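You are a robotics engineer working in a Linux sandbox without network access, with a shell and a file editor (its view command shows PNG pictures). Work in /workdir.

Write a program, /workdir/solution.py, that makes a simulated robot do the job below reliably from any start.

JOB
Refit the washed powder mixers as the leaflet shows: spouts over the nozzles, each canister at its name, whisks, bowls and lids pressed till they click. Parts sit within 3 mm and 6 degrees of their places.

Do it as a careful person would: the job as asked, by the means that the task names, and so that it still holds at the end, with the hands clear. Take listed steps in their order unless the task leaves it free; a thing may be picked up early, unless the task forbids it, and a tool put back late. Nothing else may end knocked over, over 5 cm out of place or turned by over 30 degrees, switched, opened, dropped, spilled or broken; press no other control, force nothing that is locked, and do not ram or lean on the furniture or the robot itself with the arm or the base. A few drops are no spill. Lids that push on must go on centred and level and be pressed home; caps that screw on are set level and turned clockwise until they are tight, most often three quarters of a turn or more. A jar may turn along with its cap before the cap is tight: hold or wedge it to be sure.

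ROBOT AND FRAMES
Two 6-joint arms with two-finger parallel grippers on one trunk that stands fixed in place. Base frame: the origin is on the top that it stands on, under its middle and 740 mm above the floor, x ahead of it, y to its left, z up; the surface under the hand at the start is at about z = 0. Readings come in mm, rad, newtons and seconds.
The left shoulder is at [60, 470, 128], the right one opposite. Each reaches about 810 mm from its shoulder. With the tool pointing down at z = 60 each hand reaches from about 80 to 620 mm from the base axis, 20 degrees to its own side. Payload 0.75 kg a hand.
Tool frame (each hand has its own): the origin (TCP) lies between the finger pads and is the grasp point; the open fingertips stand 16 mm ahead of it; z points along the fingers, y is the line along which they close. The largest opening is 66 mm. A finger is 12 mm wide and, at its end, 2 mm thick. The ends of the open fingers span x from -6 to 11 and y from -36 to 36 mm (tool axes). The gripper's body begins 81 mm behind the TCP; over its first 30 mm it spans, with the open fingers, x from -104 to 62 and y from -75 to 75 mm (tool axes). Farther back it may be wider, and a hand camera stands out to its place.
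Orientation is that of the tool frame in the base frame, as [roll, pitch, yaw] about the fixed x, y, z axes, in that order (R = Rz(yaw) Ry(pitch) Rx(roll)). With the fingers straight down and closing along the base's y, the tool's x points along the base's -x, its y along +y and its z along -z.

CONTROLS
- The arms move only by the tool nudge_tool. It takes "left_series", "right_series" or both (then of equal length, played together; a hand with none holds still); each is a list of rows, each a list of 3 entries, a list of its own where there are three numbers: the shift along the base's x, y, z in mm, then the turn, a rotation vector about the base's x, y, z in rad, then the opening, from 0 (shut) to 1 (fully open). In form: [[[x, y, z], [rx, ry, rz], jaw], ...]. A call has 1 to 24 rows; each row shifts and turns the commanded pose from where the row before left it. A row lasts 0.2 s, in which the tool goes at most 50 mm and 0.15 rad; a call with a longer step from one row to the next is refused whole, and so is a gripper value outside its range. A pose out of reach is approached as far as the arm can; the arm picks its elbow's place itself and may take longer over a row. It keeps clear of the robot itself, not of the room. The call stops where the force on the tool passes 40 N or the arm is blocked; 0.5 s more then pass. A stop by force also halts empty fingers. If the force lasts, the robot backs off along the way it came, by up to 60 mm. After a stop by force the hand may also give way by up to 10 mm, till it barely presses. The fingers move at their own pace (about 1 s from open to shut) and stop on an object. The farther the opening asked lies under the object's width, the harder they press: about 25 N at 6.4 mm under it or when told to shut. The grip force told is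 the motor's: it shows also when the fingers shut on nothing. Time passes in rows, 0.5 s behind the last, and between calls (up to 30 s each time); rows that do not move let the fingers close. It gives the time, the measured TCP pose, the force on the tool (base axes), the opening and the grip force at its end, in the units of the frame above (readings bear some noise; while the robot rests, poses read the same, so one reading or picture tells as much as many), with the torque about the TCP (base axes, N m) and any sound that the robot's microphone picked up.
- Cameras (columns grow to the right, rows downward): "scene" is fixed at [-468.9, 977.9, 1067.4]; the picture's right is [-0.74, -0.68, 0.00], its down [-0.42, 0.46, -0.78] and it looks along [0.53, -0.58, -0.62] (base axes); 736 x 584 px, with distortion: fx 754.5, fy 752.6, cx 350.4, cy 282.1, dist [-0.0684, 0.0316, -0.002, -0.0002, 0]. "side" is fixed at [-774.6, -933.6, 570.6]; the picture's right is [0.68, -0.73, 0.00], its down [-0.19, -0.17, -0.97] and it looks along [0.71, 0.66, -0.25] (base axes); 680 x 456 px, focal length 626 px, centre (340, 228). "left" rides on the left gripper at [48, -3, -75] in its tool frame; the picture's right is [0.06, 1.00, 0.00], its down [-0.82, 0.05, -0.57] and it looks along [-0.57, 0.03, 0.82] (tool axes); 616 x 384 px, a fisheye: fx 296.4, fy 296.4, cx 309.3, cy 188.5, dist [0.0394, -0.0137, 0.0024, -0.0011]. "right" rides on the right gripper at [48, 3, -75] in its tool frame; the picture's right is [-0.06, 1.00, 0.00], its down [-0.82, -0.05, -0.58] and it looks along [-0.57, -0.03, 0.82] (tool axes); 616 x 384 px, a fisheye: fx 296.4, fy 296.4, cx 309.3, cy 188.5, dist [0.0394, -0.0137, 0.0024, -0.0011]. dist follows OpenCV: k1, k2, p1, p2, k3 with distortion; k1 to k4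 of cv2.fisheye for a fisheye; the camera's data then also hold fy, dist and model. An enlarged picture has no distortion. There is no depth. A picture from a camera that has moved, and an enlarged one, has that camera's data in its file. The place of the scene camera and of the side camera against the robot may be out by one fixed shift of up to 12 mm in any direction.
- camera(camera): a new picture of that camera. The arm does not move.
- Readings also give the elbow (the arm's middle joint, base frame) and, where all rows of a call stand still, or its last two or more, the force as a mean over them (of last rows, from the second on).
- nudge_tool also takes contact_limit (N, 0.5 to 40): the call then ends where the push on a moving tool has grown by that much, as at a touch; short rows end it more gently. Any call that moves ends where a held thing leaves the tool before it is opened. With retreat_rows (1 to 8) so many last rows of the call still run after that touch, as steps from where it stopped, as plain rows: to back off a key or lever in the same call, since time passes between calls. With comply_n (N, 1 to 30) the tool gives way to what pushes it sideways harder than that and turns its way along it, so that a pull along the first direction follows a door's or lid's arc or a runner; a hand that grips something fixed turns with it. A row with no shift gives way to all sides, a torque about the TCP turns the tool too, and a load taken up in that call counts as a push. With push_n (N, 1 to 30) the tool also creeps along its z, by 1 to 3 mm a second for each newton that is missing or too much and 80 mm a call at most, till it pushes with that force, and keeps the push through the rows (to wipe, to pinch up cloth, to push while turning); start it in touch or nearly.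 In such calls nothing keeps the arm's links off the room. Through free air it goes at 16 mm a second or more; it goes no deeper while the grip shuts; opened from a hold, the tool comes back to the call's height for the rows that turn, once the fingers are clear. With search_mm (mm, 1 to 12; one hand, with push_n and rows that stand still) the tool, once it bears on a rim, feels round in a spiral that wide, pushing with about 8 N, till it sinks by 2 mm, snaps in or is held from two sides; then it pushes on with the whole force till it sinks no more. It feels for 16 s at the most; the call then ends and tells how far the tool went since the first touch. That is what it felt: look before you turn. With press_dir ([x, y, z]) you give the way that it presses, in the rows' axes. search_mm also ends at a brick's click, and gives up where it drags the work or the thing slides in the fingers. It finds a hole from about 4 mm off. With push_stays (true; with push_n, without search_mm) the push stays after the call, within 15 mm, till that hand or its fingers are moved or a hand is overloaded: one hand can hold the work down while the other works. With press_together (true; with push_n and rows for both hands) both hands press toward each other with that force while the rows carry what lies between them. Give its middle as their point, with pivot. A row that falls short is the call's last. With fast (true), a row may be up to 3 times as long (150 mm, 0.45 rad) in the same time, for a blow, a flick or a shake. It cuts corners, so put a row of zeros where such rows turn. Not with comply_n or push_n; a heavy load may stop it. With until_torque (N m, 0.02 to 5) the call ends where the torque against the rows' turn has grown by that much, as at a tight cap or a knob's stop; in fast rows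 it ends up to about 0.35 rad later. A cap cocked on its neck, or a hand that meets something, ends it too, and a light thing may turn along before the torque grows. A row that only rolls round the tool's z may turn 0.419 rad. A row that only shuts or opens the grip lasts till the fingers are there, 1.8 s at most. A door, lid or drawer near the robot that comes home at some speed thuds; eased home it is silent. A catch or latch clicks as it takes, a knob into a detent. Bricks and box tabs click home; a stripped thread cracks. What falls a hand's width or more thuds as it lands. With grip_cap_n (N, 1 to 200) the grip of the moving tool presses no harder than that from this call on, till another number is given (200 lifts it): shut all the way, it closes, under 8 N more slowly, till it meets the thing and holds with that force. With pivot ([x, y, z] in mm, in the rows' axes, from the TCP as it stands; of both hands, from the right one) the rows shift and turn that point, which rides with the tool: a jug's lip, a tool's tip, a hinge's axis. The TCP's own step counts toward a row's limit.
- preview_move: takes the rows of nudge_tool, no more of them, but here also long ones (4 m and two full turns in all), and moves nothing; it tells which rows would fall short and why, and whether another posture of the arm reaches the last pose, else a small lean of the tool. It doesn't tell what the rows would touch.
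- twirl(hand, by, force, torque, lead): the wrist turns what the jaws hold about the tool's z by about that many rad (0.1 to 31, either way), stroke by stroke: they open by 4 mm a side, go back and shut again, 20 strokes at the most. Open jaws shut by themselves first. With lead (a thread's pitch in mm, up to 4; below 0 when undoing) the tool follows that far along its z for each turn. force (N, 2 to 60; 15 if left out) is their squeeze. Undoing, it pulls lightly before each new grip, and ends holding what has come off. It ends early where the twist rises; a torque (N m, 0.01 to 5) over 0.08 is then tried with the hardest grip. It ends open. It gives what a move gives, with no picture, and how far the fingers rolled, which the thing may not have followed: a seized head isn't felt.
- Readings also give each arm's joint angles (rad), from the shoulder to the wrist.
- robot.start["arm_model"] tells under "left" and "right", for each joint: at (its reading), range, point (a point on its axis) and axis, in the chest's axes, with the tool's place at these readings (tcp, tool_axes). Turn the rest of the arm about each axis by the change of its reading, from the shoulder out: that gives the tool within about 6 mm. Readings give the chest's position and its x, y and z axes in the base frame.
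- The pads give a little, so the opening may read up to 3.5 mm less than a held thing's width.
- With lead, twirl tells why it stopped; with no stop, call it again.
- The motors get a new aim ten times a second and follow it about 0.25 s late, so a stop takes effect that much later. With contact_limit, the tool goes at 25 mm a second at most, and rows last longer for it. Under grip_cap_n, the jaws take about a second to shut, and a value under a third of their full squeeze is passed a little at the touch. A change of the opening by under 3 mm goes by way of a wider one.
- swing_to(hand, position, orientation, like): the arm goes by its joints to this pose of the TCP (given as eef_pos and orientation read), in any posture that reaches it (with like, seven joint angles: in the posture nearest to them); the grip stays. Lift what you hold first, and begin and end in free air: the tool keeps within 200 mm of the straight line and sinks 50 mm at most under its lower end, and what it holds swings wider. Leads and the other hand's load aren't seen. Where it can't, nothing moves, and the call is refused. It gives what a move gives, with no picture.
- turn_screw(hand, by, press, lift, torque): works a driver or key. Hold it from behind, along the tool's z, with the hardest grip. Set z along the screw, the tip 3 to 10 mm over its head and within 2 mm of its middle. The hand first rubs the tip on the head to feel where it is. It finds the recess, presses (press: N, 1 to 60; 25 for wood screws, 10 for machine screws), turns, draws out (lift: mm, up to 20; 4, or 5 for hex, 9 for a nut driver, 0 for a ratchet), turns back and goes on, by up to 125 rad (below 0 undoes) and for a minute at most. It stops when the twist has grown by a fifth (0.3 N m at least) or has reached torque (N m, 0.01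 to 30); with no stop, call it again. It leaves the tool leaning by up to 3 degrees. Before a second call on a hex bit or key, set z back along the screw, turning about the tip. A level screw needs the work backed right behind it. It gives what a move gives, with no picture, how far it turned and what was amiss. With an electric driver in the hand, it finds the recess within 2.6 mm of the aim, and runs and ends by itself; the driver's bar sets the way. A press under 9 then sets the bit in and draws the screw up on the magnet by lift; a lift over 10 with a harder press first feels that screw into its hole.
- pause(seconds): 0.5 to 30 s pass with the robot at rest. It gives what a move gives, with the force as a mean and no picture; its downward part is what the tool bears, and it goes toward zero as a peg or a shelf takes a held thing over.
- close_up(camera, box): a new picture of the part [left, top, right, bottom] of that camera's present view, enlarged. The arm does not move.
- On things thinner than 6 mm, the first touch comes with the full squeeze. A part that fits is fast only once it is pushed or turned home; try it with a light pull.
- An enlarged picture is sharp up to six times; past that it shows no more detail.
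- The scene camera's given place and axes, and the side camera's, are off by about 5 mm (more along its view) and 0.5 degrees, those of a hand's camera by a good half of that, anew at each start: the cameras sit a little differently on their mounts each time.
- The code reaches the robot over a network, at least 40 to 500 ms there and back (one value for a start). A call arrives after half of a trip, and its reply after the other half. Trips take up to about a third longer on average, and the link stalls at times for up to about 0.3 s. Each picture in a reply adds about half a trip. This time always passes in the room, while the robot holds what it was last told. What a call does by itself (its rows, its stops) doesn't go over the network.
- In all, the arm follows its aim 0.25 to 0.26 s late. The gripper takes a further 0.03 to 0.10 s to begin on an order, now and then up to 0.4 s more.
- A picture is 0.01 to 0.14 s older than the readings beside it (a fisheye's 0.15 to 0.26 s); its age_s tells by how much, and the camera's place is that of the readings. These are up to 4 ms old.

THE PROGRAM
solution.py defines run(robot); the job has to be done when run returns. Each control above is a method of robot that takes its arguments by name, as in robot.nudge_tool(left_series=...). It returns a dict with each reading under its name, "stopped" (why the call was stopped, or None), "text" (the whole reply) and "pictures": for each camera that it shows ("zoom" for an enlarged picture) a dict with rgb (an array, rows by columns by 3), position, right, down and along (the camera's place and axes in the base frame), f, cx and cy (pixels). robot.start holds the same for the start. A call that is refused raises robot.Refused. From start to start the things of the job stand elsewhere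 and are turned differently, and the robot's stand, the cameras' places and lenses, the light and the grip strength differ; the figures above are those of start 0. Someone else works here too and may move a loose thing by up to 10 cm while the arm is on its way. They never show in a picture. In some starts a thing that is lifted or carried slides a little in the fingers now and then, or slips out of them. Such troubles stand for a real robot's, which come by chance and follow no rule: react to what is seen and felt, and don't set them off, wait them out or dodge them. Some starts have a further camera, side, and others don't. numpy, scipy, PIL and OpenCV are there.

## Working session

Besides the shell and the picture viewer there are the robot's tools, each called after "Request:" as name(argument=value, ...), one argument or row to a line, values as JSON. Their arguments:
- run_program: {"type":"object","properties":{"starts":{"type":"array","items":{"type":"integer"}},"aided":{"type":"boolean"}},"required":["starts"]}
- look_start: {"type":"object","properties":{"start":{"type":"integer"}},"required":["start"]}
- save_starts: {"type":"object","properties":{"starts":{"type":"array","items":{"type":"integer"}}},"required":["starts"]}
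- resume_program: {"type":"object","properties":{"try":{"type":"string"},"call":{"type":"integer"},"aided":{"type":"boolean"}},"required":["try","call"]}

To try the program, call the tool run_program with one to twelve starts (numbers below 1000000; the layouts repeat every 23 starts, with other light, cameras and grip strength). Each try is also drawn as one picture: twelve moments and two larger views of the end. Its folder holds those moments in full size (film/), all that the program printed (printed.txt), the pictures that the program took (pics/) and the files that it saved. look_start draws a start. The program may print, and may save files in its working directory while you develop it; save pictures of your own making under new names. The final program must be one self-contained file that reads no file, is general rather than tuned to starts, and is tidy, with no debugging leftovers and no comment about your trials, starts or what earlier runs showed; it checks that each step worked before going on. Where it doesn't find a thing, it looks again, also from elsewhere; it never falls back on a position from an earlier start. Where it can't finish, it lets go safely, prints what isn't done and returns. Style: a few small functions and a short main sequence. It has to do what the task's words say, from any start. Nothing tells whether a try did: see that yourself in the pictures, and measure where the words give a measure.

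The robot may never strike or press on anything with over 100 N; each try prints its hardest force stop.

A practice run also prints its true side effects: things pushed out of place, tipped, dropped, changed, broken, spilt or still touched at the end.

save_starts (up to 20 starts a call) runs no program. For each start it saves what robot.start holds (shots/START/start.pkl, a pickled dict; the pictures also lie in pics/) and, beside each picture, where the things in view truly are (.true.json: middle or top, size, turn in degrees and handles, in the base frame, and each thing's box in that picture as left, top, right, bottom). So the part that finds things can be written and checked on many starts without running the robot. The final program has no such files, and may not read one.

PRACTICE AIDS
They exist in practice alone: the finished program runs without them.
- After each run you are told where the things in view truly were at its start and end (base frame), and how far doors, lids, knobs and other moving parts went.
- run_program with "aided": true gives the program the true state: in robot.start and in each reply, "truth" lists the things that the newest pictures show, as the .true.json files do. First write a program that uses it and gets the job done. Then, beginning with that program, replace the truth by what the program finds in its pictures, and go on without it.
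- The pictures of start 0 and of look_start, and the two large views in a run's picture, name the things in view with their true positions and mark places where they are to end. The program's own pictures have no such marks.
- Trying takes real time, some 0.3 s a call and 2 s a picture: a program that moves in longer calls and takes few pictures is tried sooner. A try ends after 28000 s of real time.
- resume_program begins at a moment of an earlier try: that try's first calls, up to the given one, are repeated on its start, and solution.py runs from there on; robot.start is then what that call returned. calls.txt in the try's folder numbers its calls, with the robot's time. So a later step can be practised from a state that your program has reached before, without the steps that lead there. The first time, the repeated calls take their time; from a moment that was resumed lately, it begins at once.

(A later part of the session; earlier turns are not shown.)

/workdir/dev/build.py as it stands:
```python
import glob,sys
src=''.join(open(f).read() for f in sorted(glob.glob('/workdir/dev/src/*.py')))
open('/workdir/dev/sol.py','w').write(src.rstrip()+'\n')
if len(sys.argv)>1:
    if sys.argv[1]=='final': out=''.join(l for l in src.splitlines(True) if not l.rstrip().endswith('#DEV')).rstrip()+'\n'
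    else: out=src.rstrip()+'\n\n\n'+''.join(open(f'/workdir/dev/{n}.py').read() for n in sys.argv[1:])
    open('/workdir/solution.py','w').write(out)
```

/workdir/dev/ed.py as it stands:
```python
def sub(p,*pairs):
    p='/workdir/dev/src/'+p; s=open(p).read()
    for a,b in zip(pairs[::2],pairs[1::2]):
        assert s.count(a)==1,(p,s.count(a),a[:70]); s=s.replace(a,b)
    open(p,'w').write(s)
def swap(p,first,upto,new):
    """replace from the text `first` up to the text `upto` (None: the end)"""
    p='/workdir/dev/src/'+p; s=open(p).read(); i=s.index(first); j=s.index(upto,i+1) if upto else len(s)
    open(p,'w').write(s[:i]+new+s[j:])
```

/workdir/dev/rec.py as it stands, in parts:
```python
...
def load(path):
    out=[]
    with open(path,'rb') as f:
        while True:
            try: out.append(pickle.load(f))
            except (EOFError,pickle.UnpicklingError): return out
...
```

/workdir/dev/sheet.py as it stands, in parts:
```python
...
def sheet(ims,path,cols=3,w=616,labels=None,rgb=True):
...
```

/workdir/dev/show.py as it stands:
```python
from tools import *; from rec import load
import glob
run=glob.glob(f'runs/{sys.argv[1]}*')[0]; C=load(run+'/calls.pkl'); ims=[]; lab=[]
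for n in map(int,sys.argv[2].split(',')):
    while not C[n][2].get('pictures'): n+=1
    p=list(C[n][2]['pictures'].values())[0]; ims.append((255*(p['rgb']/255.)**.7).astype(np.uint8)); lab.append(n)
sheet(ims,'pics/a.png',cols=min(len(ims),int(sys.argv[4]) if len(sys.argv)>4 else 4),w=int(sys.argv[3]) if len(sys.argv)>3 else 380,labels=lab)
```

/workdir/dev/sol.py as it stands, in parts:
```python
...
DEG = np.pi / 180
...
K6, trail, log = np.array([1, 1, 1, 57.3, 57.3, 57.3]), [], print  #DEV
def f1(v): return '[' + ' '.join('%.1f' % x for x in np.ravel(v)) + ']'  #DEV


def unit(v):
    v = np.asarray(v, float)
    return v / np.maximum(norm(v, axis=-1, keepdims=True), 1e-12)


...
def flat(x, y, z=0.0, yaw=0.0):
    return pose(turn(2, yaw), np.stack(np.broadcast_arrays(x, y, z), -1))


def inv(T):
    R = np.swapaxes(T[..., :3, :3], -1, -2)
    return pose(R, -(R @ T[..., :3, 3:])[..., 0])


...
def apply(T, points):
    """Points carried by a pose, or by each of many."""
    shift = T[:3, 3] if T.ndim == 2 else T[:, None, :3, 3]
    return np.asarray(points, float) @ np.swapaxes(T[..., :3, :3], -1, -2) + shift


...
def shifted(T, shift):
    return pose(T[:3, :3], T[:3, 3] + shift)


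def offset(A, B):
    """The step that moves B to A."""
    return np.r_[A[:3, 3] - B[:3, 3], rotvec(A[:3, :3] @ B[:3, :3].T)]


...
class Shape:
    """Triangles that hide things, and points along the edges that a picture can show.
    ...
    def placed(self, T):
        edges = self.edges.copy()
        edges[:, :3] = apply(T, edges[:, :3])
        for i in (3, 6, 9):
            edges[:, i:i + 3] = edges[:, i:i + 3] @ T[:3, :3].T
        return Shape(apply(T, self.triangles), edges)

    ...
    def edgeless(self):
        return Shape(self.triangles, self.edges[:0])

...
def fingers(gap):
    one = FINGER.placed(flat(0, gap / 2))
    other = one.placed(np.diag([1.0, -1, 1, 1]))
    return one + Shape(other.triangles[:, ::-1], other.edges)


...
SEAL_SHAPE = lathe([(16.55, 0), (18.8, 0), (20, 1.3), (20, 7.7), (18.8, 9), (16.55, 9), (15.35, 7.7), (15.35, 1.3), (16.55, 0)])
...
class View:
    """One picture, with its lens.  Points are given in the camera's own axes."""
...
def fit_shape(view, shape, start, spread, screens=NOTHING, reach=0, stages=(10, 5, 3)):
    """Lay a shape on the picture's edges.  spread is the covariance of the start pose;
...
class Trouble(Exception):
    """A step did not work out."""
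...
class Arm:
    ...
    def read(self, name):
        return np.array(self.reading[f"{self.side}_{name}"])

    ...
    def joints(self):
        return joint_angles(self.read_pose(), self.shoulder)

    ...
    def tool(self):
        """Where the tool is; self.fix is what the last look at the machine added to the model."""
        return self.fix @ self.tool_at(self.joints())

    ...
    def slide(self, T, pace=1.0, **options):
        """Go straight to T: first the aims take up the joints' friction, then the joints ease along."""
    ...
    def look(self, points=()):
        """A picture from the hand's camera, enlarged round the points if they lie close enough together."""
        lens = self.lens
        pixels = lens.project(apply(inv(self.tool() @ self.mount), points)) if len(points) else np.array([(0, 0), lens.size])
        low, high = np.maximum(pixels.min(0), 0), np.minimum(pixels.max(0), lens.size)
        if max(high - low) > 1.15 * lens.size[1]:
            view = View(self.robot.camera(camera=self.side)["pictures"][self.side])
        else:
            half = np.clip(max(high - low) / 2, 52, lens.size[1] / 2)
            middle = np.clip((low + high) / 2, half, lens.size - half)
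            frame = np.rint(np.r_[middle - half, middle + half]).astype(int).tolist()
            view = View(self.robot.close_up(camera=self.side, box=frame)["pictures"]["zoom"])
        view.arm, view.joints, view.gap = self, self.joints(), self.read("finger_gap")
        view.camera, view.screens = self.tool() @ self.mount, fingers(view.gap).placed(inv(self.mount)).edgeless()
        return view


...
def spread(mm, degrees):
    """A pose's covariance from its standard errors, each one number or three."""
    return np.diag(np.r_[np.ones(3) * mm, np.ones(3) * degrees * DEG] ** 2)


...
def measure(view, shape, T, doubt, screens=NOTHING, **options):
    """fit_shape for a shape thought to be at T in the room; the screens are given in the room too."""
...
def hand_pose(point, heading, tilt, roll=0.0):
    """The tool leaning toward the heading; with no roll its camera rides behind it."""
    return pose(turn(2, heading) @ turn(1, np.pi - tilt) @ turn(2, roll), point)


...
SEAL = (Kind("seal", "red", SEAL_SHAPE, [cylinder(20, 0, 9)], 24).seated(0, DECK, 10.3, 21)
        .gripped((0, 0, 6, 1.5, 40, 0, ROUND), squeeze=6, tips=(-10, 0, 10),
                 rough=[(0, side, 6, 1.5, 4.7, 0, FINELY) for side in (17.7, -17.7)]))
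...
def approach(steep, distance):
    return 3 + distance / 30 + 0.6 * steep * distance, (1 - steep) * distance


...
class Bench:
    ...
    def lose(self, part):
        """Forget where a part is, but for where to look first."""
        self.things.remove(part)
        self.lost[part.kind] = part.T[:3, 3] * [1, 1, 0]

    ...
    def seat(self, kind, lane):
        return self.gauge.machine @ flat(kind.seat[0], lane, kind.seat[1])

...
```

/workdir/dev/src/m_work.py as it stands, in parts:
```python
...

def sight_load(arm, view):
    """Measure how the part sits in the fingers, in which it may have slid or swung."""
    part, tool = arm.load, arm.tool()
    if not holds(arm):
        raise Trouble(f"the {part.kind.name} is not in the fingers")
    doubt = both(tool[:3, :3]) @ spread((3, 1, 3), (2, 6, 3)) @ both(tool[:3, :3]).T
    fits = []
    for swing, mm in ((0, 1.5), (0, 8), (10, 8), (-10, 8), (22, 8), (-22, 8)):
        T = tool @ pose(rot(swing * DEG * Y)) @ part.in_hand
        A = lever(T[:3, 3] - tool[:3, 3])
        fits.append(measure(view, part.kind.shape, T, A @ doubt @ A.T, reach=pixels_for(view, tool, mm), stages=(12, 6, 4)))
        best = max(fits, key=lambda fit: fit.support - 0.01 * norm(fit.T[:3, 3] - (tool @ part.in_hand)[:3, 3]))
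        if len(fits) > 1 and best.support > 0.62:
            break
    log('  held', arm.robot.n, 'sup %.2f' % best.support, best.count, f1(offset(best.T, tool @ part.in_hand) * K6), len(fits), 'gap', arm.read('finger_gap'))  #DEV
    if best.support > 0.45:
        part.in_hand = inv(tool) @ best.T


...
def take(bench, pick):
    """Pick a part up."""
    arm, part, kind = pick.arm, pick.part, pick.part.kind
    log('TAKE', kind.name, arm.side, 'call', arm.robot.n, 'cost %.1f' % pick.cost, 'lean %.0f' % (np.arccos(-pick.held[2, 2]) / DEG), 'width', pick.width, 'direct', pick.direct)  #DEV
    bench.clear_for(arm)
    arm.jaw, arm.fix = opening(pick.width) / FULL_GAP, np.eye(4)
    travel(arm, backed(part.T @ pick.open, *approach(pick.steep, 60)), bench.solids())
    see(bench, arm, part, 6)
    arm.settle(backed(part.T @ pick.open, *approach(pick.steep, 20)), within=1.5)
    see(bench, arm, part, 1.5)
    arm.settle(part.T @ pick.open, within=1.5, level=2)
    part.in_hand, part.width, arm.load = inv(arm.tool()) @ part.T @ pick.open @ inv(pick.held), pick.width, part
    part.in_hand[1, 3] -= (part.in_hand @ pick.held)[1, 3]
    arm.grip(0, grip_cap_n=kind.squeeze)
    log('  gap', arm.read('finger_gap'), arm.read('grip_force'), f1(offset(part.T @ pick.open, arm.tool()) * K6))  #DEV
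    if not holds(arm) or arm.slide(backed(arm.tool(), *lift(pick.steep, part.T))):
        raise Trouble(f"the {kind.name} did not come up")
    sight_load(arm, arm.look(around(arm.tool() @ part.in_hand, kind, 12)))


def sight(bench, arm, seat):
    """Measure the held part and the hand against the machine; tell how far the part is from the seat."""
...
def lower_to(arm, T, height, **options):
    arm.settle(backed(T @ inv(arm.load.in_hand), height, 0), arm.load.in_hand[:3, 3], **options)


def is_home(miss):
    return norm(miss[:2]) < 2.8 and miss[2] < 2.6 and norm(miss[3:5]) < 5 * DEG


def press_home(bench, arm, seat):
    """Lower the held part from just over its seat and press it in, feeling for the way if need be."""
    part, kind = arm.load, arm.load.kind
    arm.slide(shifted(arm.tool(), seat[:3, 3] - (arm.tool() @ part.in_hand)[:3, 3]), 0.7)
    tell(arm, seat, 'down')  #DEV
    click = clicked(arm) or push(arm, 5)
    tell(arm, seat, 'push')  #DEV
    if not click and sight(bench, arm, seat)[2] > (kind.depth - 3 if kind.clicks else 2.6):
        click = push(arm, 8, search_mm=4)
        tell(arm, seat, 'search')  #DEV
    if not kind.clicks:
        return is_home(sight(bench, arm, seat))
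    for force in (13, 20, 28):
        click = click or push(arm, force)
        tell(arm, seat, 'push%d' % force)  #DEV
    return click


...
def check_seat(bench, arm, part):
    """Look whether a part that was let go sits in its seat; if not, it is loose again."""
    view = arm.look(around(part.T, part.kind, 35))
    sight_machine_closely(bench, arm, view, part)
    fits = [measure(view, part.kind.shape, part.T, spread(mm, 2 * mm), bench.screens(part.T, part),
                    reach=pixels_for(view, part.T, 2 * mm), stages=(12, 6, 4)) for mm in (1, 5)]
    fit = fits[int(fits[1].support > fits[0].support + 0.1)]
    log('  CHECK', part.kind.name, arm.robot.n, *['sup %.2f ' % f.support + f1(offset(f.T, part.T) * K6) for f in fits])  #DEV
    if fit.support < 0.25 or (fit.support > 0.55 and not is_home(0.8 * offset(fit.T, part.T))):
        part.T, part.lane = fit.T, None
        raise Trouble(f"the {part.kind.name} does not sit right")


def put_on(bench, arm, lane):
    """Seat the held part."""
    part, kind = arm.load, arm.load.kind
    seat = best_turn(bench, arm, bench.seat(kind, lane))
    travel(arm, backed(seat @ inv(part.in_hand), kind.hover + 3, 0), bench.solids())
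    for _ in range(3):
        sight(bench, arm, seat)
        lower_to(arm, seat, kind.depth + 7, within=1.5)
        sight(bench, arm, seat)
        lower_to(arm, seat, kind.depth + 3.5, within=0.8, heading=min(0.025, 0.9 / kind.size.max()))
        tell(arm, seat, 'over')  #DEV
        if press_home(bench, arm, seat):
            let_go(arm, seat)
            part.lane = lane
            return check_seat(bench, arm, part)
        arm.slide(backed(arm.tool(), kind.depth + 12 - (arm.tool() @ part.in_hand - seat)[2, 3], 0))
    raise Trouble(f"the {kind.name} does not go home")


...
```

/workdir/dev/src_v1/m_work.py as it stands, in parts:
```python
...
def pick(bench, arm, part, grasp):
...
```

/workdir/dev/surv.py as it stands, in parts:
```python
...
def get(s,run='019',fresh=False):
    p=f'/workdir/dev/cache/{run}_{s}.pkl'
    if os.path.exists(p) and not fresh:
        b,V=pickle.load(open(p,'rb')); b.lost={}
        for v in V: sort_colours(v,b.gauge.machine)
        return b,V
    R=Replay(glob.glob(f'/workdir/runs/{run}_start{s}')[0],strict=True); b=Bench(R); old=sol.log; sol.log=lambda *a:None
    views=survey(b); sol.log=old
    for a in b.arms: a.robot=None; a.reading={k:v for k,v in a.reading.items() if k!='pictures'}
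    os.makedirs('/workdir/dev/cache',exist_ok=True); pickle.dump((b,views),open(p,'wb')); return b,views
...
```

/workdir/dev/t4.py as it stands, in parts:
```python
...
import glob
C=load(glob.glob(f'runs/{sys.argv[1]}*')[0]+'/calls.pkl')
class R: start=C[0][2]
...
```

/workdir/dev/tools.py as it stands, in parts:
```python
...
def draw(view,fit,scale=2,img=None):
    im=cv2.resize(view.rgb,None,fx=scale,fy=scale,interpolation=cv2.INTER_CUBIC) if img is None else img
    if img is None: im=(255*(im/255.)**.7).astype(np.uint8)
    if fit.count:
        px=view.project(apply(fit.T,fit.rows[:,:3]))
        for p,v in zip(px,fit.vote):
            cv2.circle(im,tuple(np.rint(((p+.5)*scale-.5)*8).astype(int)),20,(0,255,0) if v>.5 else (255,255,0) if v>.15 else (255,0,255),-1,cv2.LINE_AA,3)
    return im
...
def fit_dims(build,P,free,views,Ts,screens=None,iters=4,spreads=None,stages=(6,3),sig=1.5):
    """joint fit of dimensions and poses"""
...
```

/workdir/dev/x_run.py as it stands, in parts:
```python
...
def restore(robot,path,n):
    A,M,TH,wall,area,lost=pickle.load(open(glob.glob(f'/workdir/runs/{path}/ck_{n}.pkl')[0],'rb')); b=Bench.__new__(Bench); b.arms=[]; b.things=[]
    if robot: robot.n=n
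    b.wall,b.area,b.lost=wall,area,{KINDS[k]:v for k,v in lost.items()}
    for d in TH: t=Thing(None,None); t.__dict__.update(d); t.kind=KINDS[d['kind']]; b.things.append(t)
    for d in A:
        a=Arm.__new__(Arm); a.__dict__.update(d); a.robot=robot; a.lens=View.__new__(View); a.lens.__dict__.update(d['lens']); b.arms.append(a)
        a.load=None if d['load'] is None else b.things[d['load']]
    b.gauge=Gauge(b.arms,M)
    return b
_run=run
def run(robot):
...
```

```bash
cd /workdir; grep -v "^left\|^right" runs/020_start23/log.txt | cut -c1-170 | head -90
```

```text
STOCK lea[664.8 390.5 0.5 -0.2]68 mat[292.7 -387.0 -2.3 149.4]38 coc[351.3 501.7 -3.7 100.4]24 lid[528.5 -195.0 0.7 40.6]65 lid[467.5 366.3 0.9 71.3]62 ste[180.3 74.2 0.8
green [np.int64(1581), np.int64(0)]
TAKE seal left call 37 cost 0.5 lean 10 width 40.0 direct True
  see seal 40 sup 0.93 402 [-1.7 0.3 1.2 0.1 -0.0 0.2]
  settle 9.7,-41.5/1.1 1.8,3.0/0.7 2.1,3.8/0.6 2.2,-2.4/0.9 1.4,-3.8/0.8 1.9,3.4/0.8
  see seal 46 sup 0.95 402 [-0.3 0.1 -0.4 0.0 0.1 0.8]
  settle 5.0,-20.5/1.4 0.4,-0.4/0.3
  gap 22.5 5.7 [1.0 -0.5 1.2 -0.2 -0.3 -0.5]
  held 50 sup 0.31 240 [1.9 -2.2 -0.3 -0.1 -0.3 0.1] 6 gap 22.5
  turn cost 0.0
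  held 53 sup 0.33 239 [2.1 0.2 1.0 0.9 4.4 0.1] 6 gap 22.5
  mach sup 0.84 1021 [0.3 0.2 -0.2 -0.2 -0.0 -0.0]
  settle 2.2,-22.3/1.5 1.2,-0.1/0.5
  held 55 sup 0.41 243 [3.7 -0.4 -1.8 -0.5 -0.7 -0.1] 6 gap 22.5
  mach sup 0.85 672 [-0.3 -0.1 -0.2 0.1 -0.1 0.1]
  settle 1.3,-3.4/0.6 1.2,1.2/0.5 0.9,1.6/0.3 1.7,1.9/0.6 1.6,2.3/0.3 0.9,3.1/0.3
   over [0.8 -0.3 10.7 -0.3 0.0 0.0] F [0.4 -0.8 1.3] gap 39.3
   down [1.3 -1.9 6.5 -0.6 -0.5 -0.3] F [2.2 -0.8 6.4] gap 39.3
   push [1.5 -1.4 5.3 -0.6 -0.6 -0.4] F [0.8 0.7 3.9] gap 39.3
  held 63 sup 0.79 387 [0.3 0.2 2.3 3.1 12.8 -1.5] 3 gap 39.3
  mach sup 0.87 623 [0.2 -0.3 0.1 0.1 0.1 -0.0]
    STOP 64 stopped in row 6 (left hand): it sank and bears again, or is held from two sides; the commanded pose is now the measured one
   search [1.9 -1.2 1.0 2.3 11.9 -1.6] F [1.4 0.2 3.1] gap 39.3
  held 65 sup 0.71 389 [-0.2 0.2 4.9 2.3 5.1 -1.8] 2 gap 39.3
  mach sup 0.86 603 [0.1 0.3 0.4 -0.1 0.0 0.0]
  held 67 sup 0.78 357 [0.5 -0.2 -10.1 -0.4 0.3 0.4] 2 gap 35.4
  mach sup 0.87 754 [-0.1 -0.3 -0.1 -0.1 -0.1 -0.1]
    STOP 68 stopped in row 8 (left hand): the held thing left the tool; the commanded pose is now the measured one
Trying again: stopped in row 8 (left hand): the held thing left the tool; the commanded pose is now the measured one
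  LOOKED FOR seal None
Trying again: a seal cannot be found
  LOOKED FOR seal None
Trying again: a seal cannot be found
  LOOKED FOR seal ('[349.1 141.5 -0.1]', '[0.0 -0.0 1.0]', np.float64(0.20849494551959552))
TAKE seal left call 176 cost 0.8 lean 10 width 40.0 direct True
  see seal 179 sup 0.94 400 [0.1 -0.6 1.9 0.1 0.1 -0.3]
  settle 11.4,-40.5/1.7 2.1,1.1/0.8 0.3,2.2/0.8
  see seal 182 sup 0.93 401 [-0.3 0.1 -0.3 0.0 -0.0 -0.2]
  settle 3.0,-21.6/0.9 1.2,-0.8/0.2
  gap 22.5 4.7 [0.3 -0.5 1.2 0.3 -0.3 0.2]
  held 186 sup 0.29 252 [1.5 -2.2 -0.6 -1.5 -0.3 0.1] 6 gap 22.5
  turn cost 0.0
  path room -1
  held 189 sup 0.37 249 [3.5 0.5 -1.5 0.4 1.6 -0.3] 6 gap 22.5
  mach sup 0.83 958 [0.4 0.2 -0.6 -0.2 -0.1 -0.2]
  settle 6.0,-33.0/2.2 0.1,-0.5/0.4
  held 191 sup 0.49 267 [-3.3 -1.1 -0.8 1.3 20.4 -0.7] 6 gap 22.8
  mach sup 0.85 705 [-0.5 -0.2 0.3 0.1 -0.1 0.2]
  settle 4.1,-3.5/20.1 1.4,-1.9/0.4 0.8,-2.5/0.4
   over [-0.2 0.7 16.3 -0.2 -0.3 0.1] F [1.3 -2.7 -0.6] gap 22.5
   down [1.5 -6.6 9.3 -1.6 -1.3 -0.7] F [-1.2 -0.6 13.3] gap 38.1
   push [1.0 -6.7 8.5 -1.1 -1.1 -1.1] F [2.3 -2.6 5.4] gap 39.0
  held 196 sup 0.75 376 [-0.1 1.2 4.0 -1.2 11.4 0.6] 3 gap 39.0
  mach sup 0.86 625 [0.5 -0.0 0.2 0.0 -0.1 -0.2]
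   search [1.3 -5.6 11.6 -1.2 10.9 1.7] F [0.9 -4.1 5.1] gap 39.0
  held 198 sup 0.74 380 [0.1 -0.1 1.2 -1.3 -3.5 0.8] 2 gap 39.0
  mach sup 0.86 606 [-0.1 0.2 -0.0 -0.0 -0.1 0.2]
  held 200 sup 0.76 362 [1.1 -0.0 -6.1 0.3 -0.3 -0.4] 2 gap 36.3
  mach sup 0.87 593 [-0.2 -0.1 0.1 0.0 0.0 -0.1]
  settle 4.0,1.3/8.4 6.0,-1.2/0.4 0.3,0.2/0.3
  held 203 sup 0.78 383 [-0.7 -0.1 -2.2 -0.1 0.5 -0.2] 2 gap 39.0
  mach sup 0.86 616 [0.2 -0.0 -0.0 0.0 0.0 0.2]
  settle 0.3,-1.0/0.3
   over [-0.2 -0.2 14.8 -0.2 0.2 -0.1] F [-0.8 3.0 0.6] gap 39.0
   down [-0.7 -2.1 8.2 -0.6 -0.2 -0.5] F [-3.1 2.7 11.5] gap 39.0
   push [-0.6 -2.1 8.2 -0.4 -0.2 -0.6] F [-0.8 1.9 5.6] gap 39.0
  held 206 sup 0.73 380 [-0.2 0.1 1.2 0.6 0.0 -0.3] 2 gap 39.0
  mach sup 0.86 634 [-0.2 0.1 -0.0 0.0 0.1 0.0]
    STOP 207 stopped in row 6 (left hand): it sank and bears again, or is held from two sides; the commanded pose is now the measured one
   search [-0.2 -1.9 5.1 0.7 0.3 -0.9] F [-1.0 0.0 3.0] gap 39.0
  held 208 sup 0.71 383 [-0.9 -0.2 4.3 -0.7 -0.3 0.3] 2 gap 39.0
  mach sup 0.87 631 [0.4 -0.1 0.0 0.0 -0.0 -0.0]
    STOP 209 stopped in row 10 (left hand): the held thing left the tool; the commanded pose is now the measured one
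  held 210 sup 0.39 322 [-1.2 1.2 -7.0 2.2 -7.1 -0.3] 6 gap 23.4
  mach sup 0.82 564 [-0.2 -1.0 0.2 -0.3 -0.3 -0.2]
  settle 4.7,-8.3/1.4 3.2,-3.9/1.1 3.2,-3.8/0.8 3.3,-3.7/0.8 3.2,-3.8/0.8 3.3,-3.8/0.8
Trying again: the seal is not in the fingers
  LOOKED FOR seal ('[304.8 151.6 0.2]', '[-0.0 0.0 1.0]', np.float64(0.1407708239138004))
TAKE seal left call 226 cost 10.6 lean 30 width 40.0 direct True
  see seal 229 sup 0.27 135 [-1.7 -8.7 -1.5 0.0 -0.1 1.2]
Trying again: the seal is not where it was
  LOOKED FOR seal ('[336.4 131.3 0.1]', '[0.0 -0.0 1.0]', np.float64(0.13243336370444803))
Trying again: no hand can get at the seal
Trying again: no hand can get at the seal
Trying again: no hand can get at the seal
Trying again: no hand can get at the seal
Trying again: no hand can get at the seal
Trying again: no hand can get at the seal
Trying again: no hand can get at the seal
Traceback (most recent call last):
```

```bash
cd /workdir; rm -f pics/a.png; python3 dev/show.py 020 50,55,63,65,67,191,196,203,206,208 290 5
```

```text
(no output)
```

View /workdir/pics/a.png

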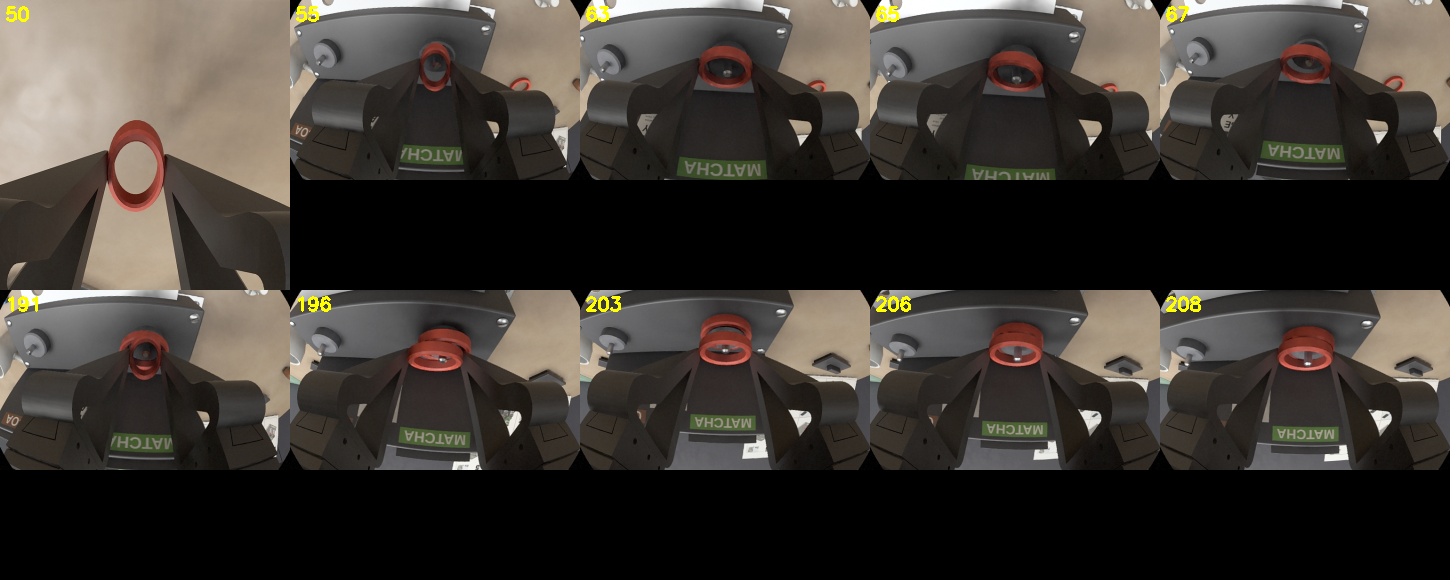

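```bash
cd /workdir; cat > dev/post.py <<'E'
"""post mortem helpers"""
from tools import *; from rec import load
import glob,sol
exec(open('/workdir/dev/x_run.py').read().split('_run=run')[0])
sol.save=lambda b:None
def bench_at(path,n):
    ks=sorted(int(f.split('ck_')[1][:-4]) for f in glob.glob(f'/workdir/runs/{path}/ck_*.pkl'))
    return restore(None,path,max(k for k in ks if k<=n))
_C={}
def calls(path):
    if path not in _C: _C[path]=load(glob.glob(f'/workdir/runs/{path}')[0]+'/calls.pkl')
    return _C[path]
def view_at(path,n,b=None,off=0):
    b=b or bench_at(path,n); C=calls(path); n-=off; name,kw,r=C[n]; arm=b.arms[kw['camera']=='right']; m=n
    while f'{arm.side}_eef_pos' not in C[m][2]: m-=1
    arm.reading=C[m][2]; v=View(list(r['pictures'].values())[0]); v.arm,v.joints,v.gap=arm,arm.joints(),arm.read('finger_gap')
    v.camera,v.screens=arm.tool()@arm.mount,fingers(v.gap).placed(inv(arm.mount)).edgeless()
    return b,arm,v
E
cat > dev/t12.py <<'E'
from post import *
def build(sx,sy,t):
    S=SEAL_SHAPE; e=S.edges.copy()
    def f(p):
        r=np.hypot(p[...,0],p[...,1]); c,s=p[...,0]/r,p[...,1]/r; n=unit(np.stack([c/sx,s/sy],-1)); rad=np.stack([c*sx,s*sy],-1)
        return np.concatenate([17.7*rad+(r-17.7)[...,None]*(t*n+(1-t)*rad),p[...,2:]],-1)
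    d=f(e[:,:3]+.01*e[:,3:6])-f(e[:,:3]); e[:,:3]=f(e[:,:3]); e[:,3:6]=unit(d)
    for i in (6,9): e[:,i:i+3]=unit(e[:,i:i+3]/[sx,sy,1])
    return Shape(f(S.triangles),e)
V=[];Ts=[];SC=[]
for n in (50,186):
    b,arm,v=view_at('020_start23',n); G=hand_pose((0,0,6),0,-10*DEG)@flat(-3.5,0,3.7-15.9); V.append(v); Ts.append(inv(arm.mount)@inv(G)); SC.append(v.screens); print(v.gap)
P,Ts,F=fit_dims(build,dict(sx=1.15,sy=.57,t=.5),['sx','sy','t'],V,Ts,SC,iters=8,stages=(25,12,6),sig=.1)
print([f1(offset(arm.mount@T,inv(G))*K6) for T in Ts])
sheet([draw(v,f,1) for v,f in zip(V,F)],'pics/a.png',cols=2,w=400)
E
rm -f pics/a.png; python3 dev/t12.py
```

```text
22.5
22.5
sx=1.23(0.03)  sy=0.64(0.01)  t=0.37(0.05)
support [0.37, 0.66]
['[-2.5 2.2 13.2 -15.5 14.6 1.1]', '[-3.1 0.2 8.6 0.7 28.8 -1.2]']
```

View /workdir/pics/a.png

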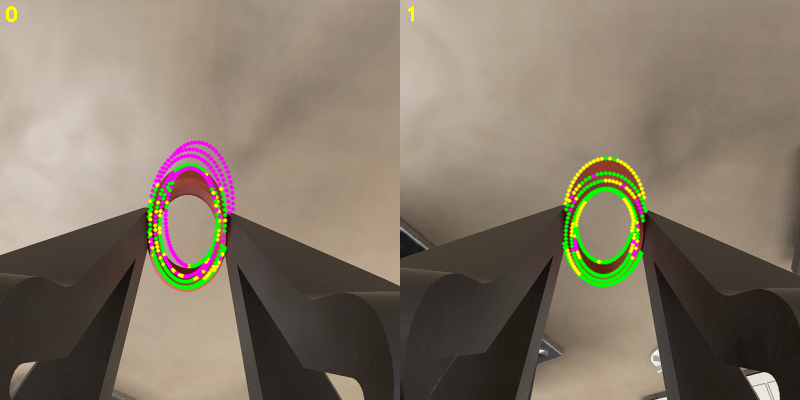

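```bash
cd /workdir; python3 - <<'E'
s=open('dev/t12.py').read(); i=s.index('V=[];')
s=s[:i]+'''
import io,contextlib
VV=[view_at('020_start23',n) for n in (50,186)]; V=[x[2] for x in VV]; arm=VV[0][1]; res=[]
for lean in (-10,10):
  for sx in (1,1.1,1.2):
   for t in (0,1):
    G=hand_pose((0,0,6),0,lean*DEG)@flat(-3.5,0,3.7-15.9); Ts=[inv(arm.mount)@inv(G)]*2
    Ts=[fit_shape(v,build(sx,.58,t),T,spread(1.5,1),v.screens,reach=25).T for v,T in zip(V,Ts)]
    with contextlib.redirect_stdout(io.StringIO()): P,Ts,F=fit_dims(build,dict(sx=sx,sy=.58,t=t),['sx','sy','t'],V,Ts,[v.screens for v in V],iters=5,stages=(10,5),sig=.1,spreads=[spread(1,.5)]*2)
    res.append((sum(f.support for f in F),lean,P,Ts,F,G))
res.sort(key=lambda r:-r[0])
for r in res[:3]: print(round(r[0],2),r[1],{k:round(float(v),3) for k,v in r[2].items()},[f1(offset(arm.mount@T,inv(r[5]))*K6) for T in r[3]])
sheet([draw(v,f,1) for v,f in zip(V,res[0][4])],'pics/a.png',cols=2,w=400)
'''
open('dev/t12.py','w').write(s)
E
rm -f pics/a.png; python3 dev/t12.py
```

```text
1.72 10 {'sx': 1.0, 'sy': 0.573, 't': 0.028} ['[-1.6 0.0 -0.8 -0.3 -0.4 -1.8]', '[0.1 -0.0 -1.9 0.0 0.6 -0.3]']
1.34 10 {'sx': 1.021, 'sy': 0.578, 't': 0.527} ['[-2.5 0.2 0.8 -1.1 -0.4 -1.3]', '[-1.5 0.0 0.9 0.4 -0.7 -0.3]']
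1.27 10 {'sx': 1.105, 'sy': 0.581, 't': -0.088} ['[-0.7 0.0 -0.2 -0.5 0.0 -1.8]', '[0.9 -0.1 -1.1 -0.3 1.1 -0.9]']
```

```bash
cd /workdir
PYTHONPATH=$PYTHONPATH:dev python3 - <<'E'
from ed import *
sub('m_work.py','''def sight_load(arm, view):''','''def held_shape(arm):
    """The shape of the held part; a seal that is gripped across is pressed flat."""
    part = arm.load
    scale = min(1, (arm.read("finger_gap") + 0.5) / part.width) if part.kind is SEAL and part.width > 30 else 1
    return part.kind.shape.placed(inv(part.in_hand) @ np.diag([1, scale, 1, 1]) @ part.in_hand)


def sight_load(arm, view):''','fits.append(measure(view, part.kind.shape, T, A','fits.append(measure(view, held_shape(arm), T, A',
'approach(pick.steep, 20)), within=1.5)','approach(pick.steep, 20)), within=2.5, level=5)',
'''    if not kind.clicks:
        return is_home(sight(bench, arm, seat))
''','''    if not kind.clicks:
        return kind is SEAL or sight(bench, arm, seat)[2] < kind.depth - 4
''','''    if fit.support < 0.25 or (fit.support > 0.55 and not is_home(0.8 * offset(fit.T, part.T))):
        part.T, part.lane = fit.T, None
''','''    if fit.support < 0.25:
        bench.lose(part)
        raise Trouble(f"the {part.kind.name} is not in its seat")
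    if fit.support > 0.55 and not is_home(0.8 * offset(fit.T, part.T)):
        part.T, part.lane = fit.T, None
''','''    part, kind = arm.load, arm.load.kind
    arm.slide(shifted(arm.tool(), seat[:3, 3] - (arm.tool() @ part.in_hand)[:3, 3]), 0.7)
''','''    part, kind = arm.load, arm.load.kind
    arm.slide(shifted(arm.tool(), seat[:3, 3] - (arm.tool() @ part.in_hand)[:3, 3]), 0.7)
''','''        lower_to(arm, seat, kind.depth + 7, within=1.5)
''','''        lower_to(arm, seat, kind.depth + 9, within=1.5)
''')
E
python3 dev/build.py x_run
```

```text
(no output)
```

Request:
run_program(
  starts=[23,26],
)

```text
start 23: the program ran to its end; ended at 1129 s after 440 calls; force stops 0; side effects: none; picture: runs/021_start23/film.png
truly, at the start (base frame, mm): bowl seal middle [394.0, 256.0, 5.0], turned -44.0 degrees; drink nozzle middle [77.0, -49.0, 17.0], turned -94.0 degrees; steam trap middle [176.0, 75.0, 10.0], turned 144.0 degrees; matcha canister middle [310.0, -400.0, 50.0], turned 59.0 degrees; bowl seal middle [230.0, 326.0, 5.0], turned -166.0 degrees; drink nozzle middle [246.0, -176.0, 25.0], turned -91.0 degrees; steam trap middle [56.0, 228.0, 10.0], turned 138.0 degrees; cocoa canister middle [353.0, 473.0, 50.0], turned 10.0 degrees; whisk wheel middle [246.0, 227.0, 13.0], turned 52.0 degrees; mixer bowl middle [351.0, -116.0, 31.0], turned 145.0 degrees; canister lid middle [523.0, -195.0, 14.0], turned 130.0 degrees; whisk wheel middle [523.0, 225.0, 13.0], turned 165.0 degrees; mixer bowl middle [366.0, -252.0, 31.0], turned -87.0 degrees; canister lid middle [465.0, 366.0, 14.0], turned -19.0 degrees; nozzle stand middle [246.0, -149.0, 11.0], turned -91.0 degrees
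truly, at the end (base frame, mm): bowl seal middle [315.0, -5.0, 60.0], turned -13.0 degrees; drink nozzle middle [264.0, 106.0, 31.0], turned 132.0 degrees; steam trap middle [315.0, -6.0, 119.0], turned 96.0 degrees; matcha canister middle [390.0, 105.0, 190.0], turned -90.0 degrees; bowl seal middle [315.0, 105.0, 60.0], turned -125.0 degrees; drink nozzle middle [263.0, -6.0, 31.0], turned 36.0 degrees; steam trap middle [314.0, 105.0, 119.0], turned -142.0 degrees; cocoa canister middle [390.0, -5.0, 190.0], turned -90.0 degrees; whisk wheel middle [315.0, 105.0, 78.0], turned 100.0 degrees; mixer bowl middle [301.0, 105.0, 86.0], turned -90.0 degrees; canister lid middle [416.0, -5.0, 247.0], turned 89.0 degrees; whisk wheel middle [315.0, -5.0, 79.0], turned -157.0 degrees; mixer bowl middle [301.0, -5.0, 86.0], turned -90.0 degrees; canister lid middle [416.0, 105.0, 247.0], turned 90.0 degrees; mixer leaflet middle [659.0, 390.0, 133.0], turned -90.0 degrees

start 26: the program ran to its end; ended at 252 s after 120 calls; force stops 12, the hardest at 51 N; side effects: none; picture: runs/021_start26/film.png
truly, at the start (base frame, mm): bowl seal middle [100.0, -110.0, 5.0], turned 89.0 degrees; drink nozzle middle [100.0, -109.0, 14.0], turned -14.0 degrees; steam trap middle [548.0, 5.0, 10.0], turned 177.0 degrees; matcha canister middle [325.0, -449.0, 50.0], turned 116.0 degrees; bowl seal middle [245.0, 328.0, 5.0], turned -108.0 degrees; drink nozzle middle [84.0, -221.0, 17.0], turned -133.0 degrees; steam trap middle [201.0, 130.0, 10.0], turned 133.0 degrees; cocoa canister middle [419.0, 393.0, 50.0], turned -117.0 degrees; whisk wheel middle [234.0, -64.0, 13.0], turned 120.0 degrees; mixer bowl middle [364.0, -189.0, 31.0], turned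 105.0 degrees; canister lid middle [554.0, -229.0, 14.0], turned -11.0 degrees; whisk wheel middle [265.0, 420.0, 13.0], turned -54.0 degrees; mixer bowl middle [371.0, -320.0, 31.0], turned -76.0 degrees; canister lid middle [444.0, 225.0, 14.0], turned 159.0 degrees; nozzle stand middle [255.0, -215.0, 11.0], turned -90.0 degrees; mixer leaflet middle [647.0, 287.0, 133.0], turned -91.0 degrees
truly, at the end (base frame, mm): bowl seal middle [100.0, -110.0, 5.0], turned 89.0 degrees; drink nozzle middle [100.0, -109.0, 14.0], turned -14.0 degrees; steam trap middle [548.0, 5.0, 10.0], turned 177.0 degrees; matcha canister middle [325.0, -449.0, 50.0], turned 116.0 degrees; bowl seal middle [245.0, 328.0, 5.0], turned -108.0 degrees; drink nozzle middle [84.0, -221.0, 17.0], turned -133.0 degrees; steam trap middle [201.0, 130.0, 10.0], turned 133.0 degrees; cocoa canister middle [419.0, 393.0, 50.0], turned -117.0 degrees; whisk wheel middle [234.0, -64.0, 13.0], turned 120.0 degrees; mixer bowl middle [364.0, -189.0, 31.0], turned 105.0 degrees; canister lid middle [554.0, -229.0, 14.0], turned -11.0 degrees; whisk wheel middle [265.0, 420.0, 13.0], turned -54.0 degrees; mixer bowl middle [371.0, -320.0, 31.0], turned -76.0 degrees; canister lid middle [444.0, 225.0, 14.0], turned 159.0 degrees; mixer leaflet middle [647.0, 287.0, 133.0], turned -91.0 degrees; nozzle stand middle [255.0, -215.0, 11.0], turned -90.0 degrees
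```

```bash
cd /workdir; grep -v "^left\|^right" runs/021_start26/log.txt | cut -c1-200 | head -14; grep -v "^left\|^right\|settle\|mach sup\|  see\|  gap\|open\|turn cost" runs/021_start23/log.txt | cut -c1-110 | awk '/held/{split($0,a," "); if (a[4]>0.65) next} {print}' | awk '{k=$2 $3 $4 $5 $6 $7; if (k==p && $1 ~ /push/) next; p=k; print}' | tail -62
```

```text
STOCK lea[649.3 285.5 0.6 -0.4]55 mat[301.8 -460.6 -2.8 -153.1]33 coc[441.4 381.2 -2.3 -27.6]17 lid[554.2 -227.0 0.3 79.4]60 lid[444.6 226.3 -1.1 69.4]56 ste[549.1 7.2 -0.2 14.4]38 ste[199.8 132.2 0.5
green [np.int64(1659), np.int64(189)]
TAKE seal left call 41 cost 0.5 lean 10 width 40.0 direct True
  see seal 44 sup 0.89 402 [3.1 -2.0 0.8 -0.1 -0.1 1.9]
  settle 14.0,-41.5/0.9 2.1,3.0/0.6
  see seal 46 sup 0.88 400 [1.5 -1.0 0.6 -0.1 -0.1 1.0]
    STOP 48 stopped in row 5 (left hand): the force on the tool passed its limit at 46 N (the readings are from after the stop); the commanded pose is now the mea
Trying again: stopped in row 5 (left hand): the force on the tool passed its limit at 46 N (the readings are from after the stop); the commanded pose is now the measured one
TAKE seal left call 49 cost 0.2 lean 10 width 40.0 direct True
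  see seal 51 sup 0.90 402 [-1.1 1.3 -0.5 0.1 0.0 0.6]
  settle 7.3,-19.7/1.4 0.8,-5.3/0.4 4.1,-43.1/0.8 1.5,1.3/0.6
  see seal 53 sup 0.89 400 [1.1 -1.2 0.3 -0.1 -0.0 0.0]
    STOP 55 stopped in row 2 (left hand): the force on the tool passed its limit at 40 N (the readings are from after the stop); the commanded pose is now the mea
Trying again: stopped in row 2 (left hand): the force on the tool passed its limit at 40 N (the readings are from after the stop); the commanded pose is now the measured one
  CHECK nozzle 182 sup 0.71 [0.1 1.5 -0.3 -0.6 0.1 0.0] sup 0.72 [0.1 2.0 -0.4 0.3 0.1 0.6]
TAKE bowl right call 182 cost 0.0 lean 0 width 58 direct True
   over [0.5 -0.4 16.6 -0.1 0.0 -0.3] F [-3.2 -7.5 -1.7] gap 57.0
   down [0.8 1.2 5.7 0.2 -0.2 -0.3] F [3.7 2.9 9.8] gap 57.0
   push [0.9 1.2 5.4 0.2 -0.2 -0.3] F [1.2 1.2 7.8] gap 57.0
    HEARD 208 snap
   push13 [-0.6 -0.7 -2.1 -1.1 1.1 -1.0] F [-0.7 -2.4 7.0] gap 57.0
  CHECK bowl 212 sup 0.78 [-0.4 0.1 -1.0 -0.1 0.5 -0.3] sup 0.78 [-0.5 0.4 -1.1 0.3 0.6 -0.0]
TAKE bowl right call 212 cost 0.0 lean 0 width 58 direct False
  stopover cost 0.0
   set down [0.9 5.1 -1.6 0.7 -0.4 -0.1] F [0.6 0.0 8.2] gap 56.4
TAKE bowl left call 229 cost 0.0 lean 0 width 58 direct True
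   over [0.3 0.3 14.3 0.1 0.1 0.1] F [-0.3 0.3 2.0] gap 57.0
   down [0.7 -0.1 0.2 -0.0 0.1 0.1] F [0.5 -0.5 2.5] gap 57.0
    HEARD 248 snap
   push [-0.2 -0.1 -1.0 0.0 0.1 0.0] F [-0.6 0.1 8.5] gap 57.0
  CHECK bowl 252 sup 0.81 [-0.5 0.1 -1.1 0.3 0.7 0.4] sup 0.82 [-0.4 0.1 -1.3 0.2 0.6 0.4]
TAKE steam trap left call 252 cost 0.0 lean 0 width 58.0 direct True
  held 262 sup 0.62 311 [0.0 -0.1 -0.2 -0.2 -0.6 0.2] 2 gap 56.7
   over [-0.3 0.7 10.9 0.1 0.3 0.1] F [4.2 -4.8 0.2] gap 56.7
   down [-0.5 -0.5 2.2 -0.2 0.3 0.1] F [0.5 0.5 4.1] gap 56.7
   push [-0.2 -0.7 1.2 -0.4 0.1 0.1] F [1.8 -2.4 10.2] gap 56.4
  held 269 sup 0.65 312 [-0.1 0.0 -0.2 0.3 1.1 -0.3] 2 gap 56.4
  held 270 sup 0.64 312 [-0.0 0.0 0.0 0.0 0.0 0.2] 2 gap 56.4
  CHECK steam trap 274 sup 0.79 [-0.6 -0.0 0.9 -0.7 -0.9 0.5] sup 0.79 [-0.6 -0.1 1.0 -0.9 -1.2 2.5]
TAKE steam trap right call 274 cost 0.1 lean 10 width 58.0 direct True
  held 287 sup 0.60 314 [-0.0 -0.1 0.1 -0.2 0.1 0.6] 6 gap 57.0
   over [0.6 -0.5 12.3 0.1 -0.0 0.3] F [4.0 6.9 2.0] gap 57.0
   down [0.6 -0.6 1.2 0.4 -0.1 0.0] F [2.4 4.1 7.2] gap 57.0
   push [0.6 -0.6 1.2 0.5 -0.2 0.0] F [3.1 4.2 6.1] gap 57.0
  held 291 sup 0.64 315 [-0.5 -0.2 -0.0 -1.3 2.2 -0.4] 2 gap 57.0
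  held 292 sup 0.65 314 [0.0 0.0 -0.1 -0.0 -0.1 -0.6] 2 gap 57.0
  CHECK steam trap 296 sup 0.72 [-0.2 -0.6 0.2 -0.2 0.4 0.0] sup 0.66 [1.3 0.4 -0.9 2.9 -3.3 -0.7]
TAKE matcha canister right call 296 cost 0.0 lean 0 width 55.8 direct False
  stopover cost 0.4
   set down [1.1 -0.1 -0.6 0.2 -0.2 -0.1] F [0.7 0.3 4.9] gap 54.9
TAKE matcha canister left call 312 cost 0.4 lean 20 width 55.8 direct True
   over [-0.2 -0.2 11.4 -0.2 0.1 -0.2] F [-1.2 0.6 -0.4] gap 54.9
   down [0.9 -0.1 -1.0 -0.0 0.1 0.0] F [6.0 -6.7 1.1] gap 54.9
   push [1.5 -0.4 -1.2 -0.8 -0.7 -0.0] F [4.1 -4.9 6.2] gap 54.9
  CHECK matcha canister 340 sup 0.77 [0.6 -0.1 -1.6 -0.2 -0.2 0.3] sup 0.77 [0.7 -0.1 -1.6 -0.2 -0.2 0.3]
TAKE cocoa canister left call 340 cost 1.7 lean 40 width 55.8 direct True
   over [0.1 -0.7 12.8 -0.5 -0.1 -0.2] F [3.0 -5.8 1.2] gap 54.9
   down [0.5 -0.4 5.3 -0.6 -0.4 -0.2] F [4.6 -8.1 2.4] gap 54.9
   push [0.6 -0.1 -0.6 -1.2 -0.7 -0.1] F [3.5 -7.1 5.6] gap 54.9
  CHECK cocoa canister 367 sup 0.83 [0.5 0.1 -1.9 -0.0 0.3 -0.0] sup 0.83 [0.6 0.1 -2.0 -0.0 0.3 -0.0]
TAKE lid left call 367 cost 0.6 lean 20 width 13.2 direct True
   over [0.4 0.1 12.1 -0.1 -0.1 0.2] F [3.6 -4.3 0.0] gap 12.9
   down [-0.0 0.4 1.5 -0.4 -0.0 -0.2] F [4.8 -7.0 3.2] gap 12.9
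    HEARD 391 snap
   push [0.7 0.7 0.2 -1.0 -0.6 -0.3] F [3.8 -4.8 8.2] gap 12.9
  CHECK lid 395 sup 0.86 [0.8 0.3 -1.5 1.0 -1.1 -0.3] sup 0.86 [1.0 0.4 -2.1 2.0 -1.7 -0.0]
TAKE lid right call 395 cost 0.0 lean 0 width 13.2 direct False
  stopover cost 3.0
   set down [0.4 -0.2 1.3 -0.2 -0.3 0.2] F [-1.7 -2.3 6.0] gap 12.9
TAKE lid right call 414 cost 3.1 lean 40 width 50.0 direct True
   over [0.5 0.2 11.3 0.4 0.0 -0.4] F [3.5 3.4 0.3] gap 51.0
   down [0.5 0.3 1.2 0.4 -0.1 -0.2] F [6.6 5.0 3.3] gap 51.0
    HEARD 435 snap
   push [-0.1 -0.0 -0.5 0.9 -0.8 -0.3] F [7.3 4.3 6.3] gap 51.0
  CHECK lid 439 sup 0.89 [0.3 -0.7 -0.9 -1.0 -0.2 -0.5] sup 0.89 [0.4 -0.7 -1.0 -1.1 -0.2 -0.5]
END real 1029 cpu 87 calls 440
```

```bash
cd /workdir; cat > dev/t13.py <<'E'
from post import *
p='021_start26'; b=bench_at(p,41); C=calls(p); arm=b.arms[0]
for n in (45,47,48,52,54,55):
    name,kw,r=C[n]; arm.reading=r; T=arm.tool(); rows=kw['left_series']
    print(n,len(rows),f1(np.sum([x[0] for x in rows],0)),'tool',f1(T[:3,3]),'tip',f1(apply(T,(3.5,0,15.9))),'F',r['left_contact_force'],f1(arm.joints()/DEG))
print(f1(arm.errors*1000))
E
python3 dev/t13.py; sed -n '15,60p' runs/021_start26/log.txt | grep "see\|STOP\|TAKE" | cut -c1-100 | head -16;  rm -f pics/a.png; python3 dev/show.py 021_start26 44,46,53 380 3
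```

```text
45 14 [8.3 -6.5 -46.5] tool [243.5 329.4 39.1] tip [242.9 329.8 22.8] F [0.3, 0.6, 1.9] [-37.4 -14.5 147.4 0.9 38.2 -0.6]
47 12 [5.3 -3.4 -19.9] tool [249.0 325.7 24.7] tip [248.4 326.1 8.4] F [-10.7, 8.6, 34.9] [-37.5 -10.7 147.7 1.5 33.9 -2.1]
48 9 [2.1 2.1 -5.3] tool [249.0 325.8 24.9] tip [248.4 326.2 8.6] F [-0.3, 0.4, 6.8] [-37.5 -10.8 147.7 1.5 33.9 -2.1]
52 14 [0.3 2.9 -49.6] tool [244.2 329.3 40.8] tip [243.7 329.6 24.6] F [-0.1, 0.5, 1.4] [-37.6 -14.9 147.3 1.4 38.4 -2.3]
54 12 [4.6 -3.0 -21.9] tool [248.5 326.8 24.6] tip [248.0 327.1 8.4] F [-13.3, 8.3, 36.2] [-37.2 -11.1 148.1 1.2 33.5 -3.0]
55 9 [-0.4 -2.9 -5.5] tool [248.6 326.9 24.9] tip [248.0 327.1 8.7] F [-1.1, -0.7, 5.6] [-37.2 -11.1 148.1 1.2 33.6 -3.0]
[4.1 -18.9 -19.9 -8.1 8.3 -29.7 0.0 1.4 6.2 12.8 11.2 0.0 2743.2 -1963.6 -3102.5 0.0 -3.6 -0.5]
TAKE seal left call 41 cost 0.5 lean 10 width 40.0 direct True
  see seal 44 sup 0.89 402 [3.1 -2.0 0.8 -0.1 -0.1 1.9]
  see seal 46 sup 0.88 400 [1.5 -1.0 0.6 -0.1 -0.1 1.0]
    STOP 48 stopped in row 5 (left hand): the force on the tool passed its limit at 46 N (the readin
TAKE seal left call 49 cost 0.2 lean 10 width 40.0 direct True
  see seal 51 sup 0.90 402 [-1.1 1.3 -0.5 0.1 0.0 0.6]
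  see seal 53 sup 0.89 400 [1.1 -1.2 0.3 -0.1 -0.0 0.0]
    STOP 55 stopped in row 2 (left hand): the force on the tool passed its limit at 40 N (the readin
TAKE seal left call 56 cost 0.2 lean 10 width 40.0 direct True
  see seal 58 sup 0.91 404 [-1.1 1.4 -0.4 0.1 0.0 -0.0]
  see seal 60 sup 0.89 401 [1.2 -1.3 0.5 -0.0 -0.1 -0.2]
    STOP 61 stopped in row 11 (left hand): the force on the tool passed its limit at 40 N (the readi
TAKE seal left call 62 cost 0.2 lean 10 width 40.0 direct True
  see seal 64 sup 0.91 404 [-1.0 1.0 -0.3 0.0 -0.0 0.0]
  see seal 66 sup 0.89 401 [0.7 -1.1 0.4 -0.0 -0.0 0.3]
    STOP 68 stopped in row 4 (left hand): the force on the tool passed its limit at 42 N (the readin
```

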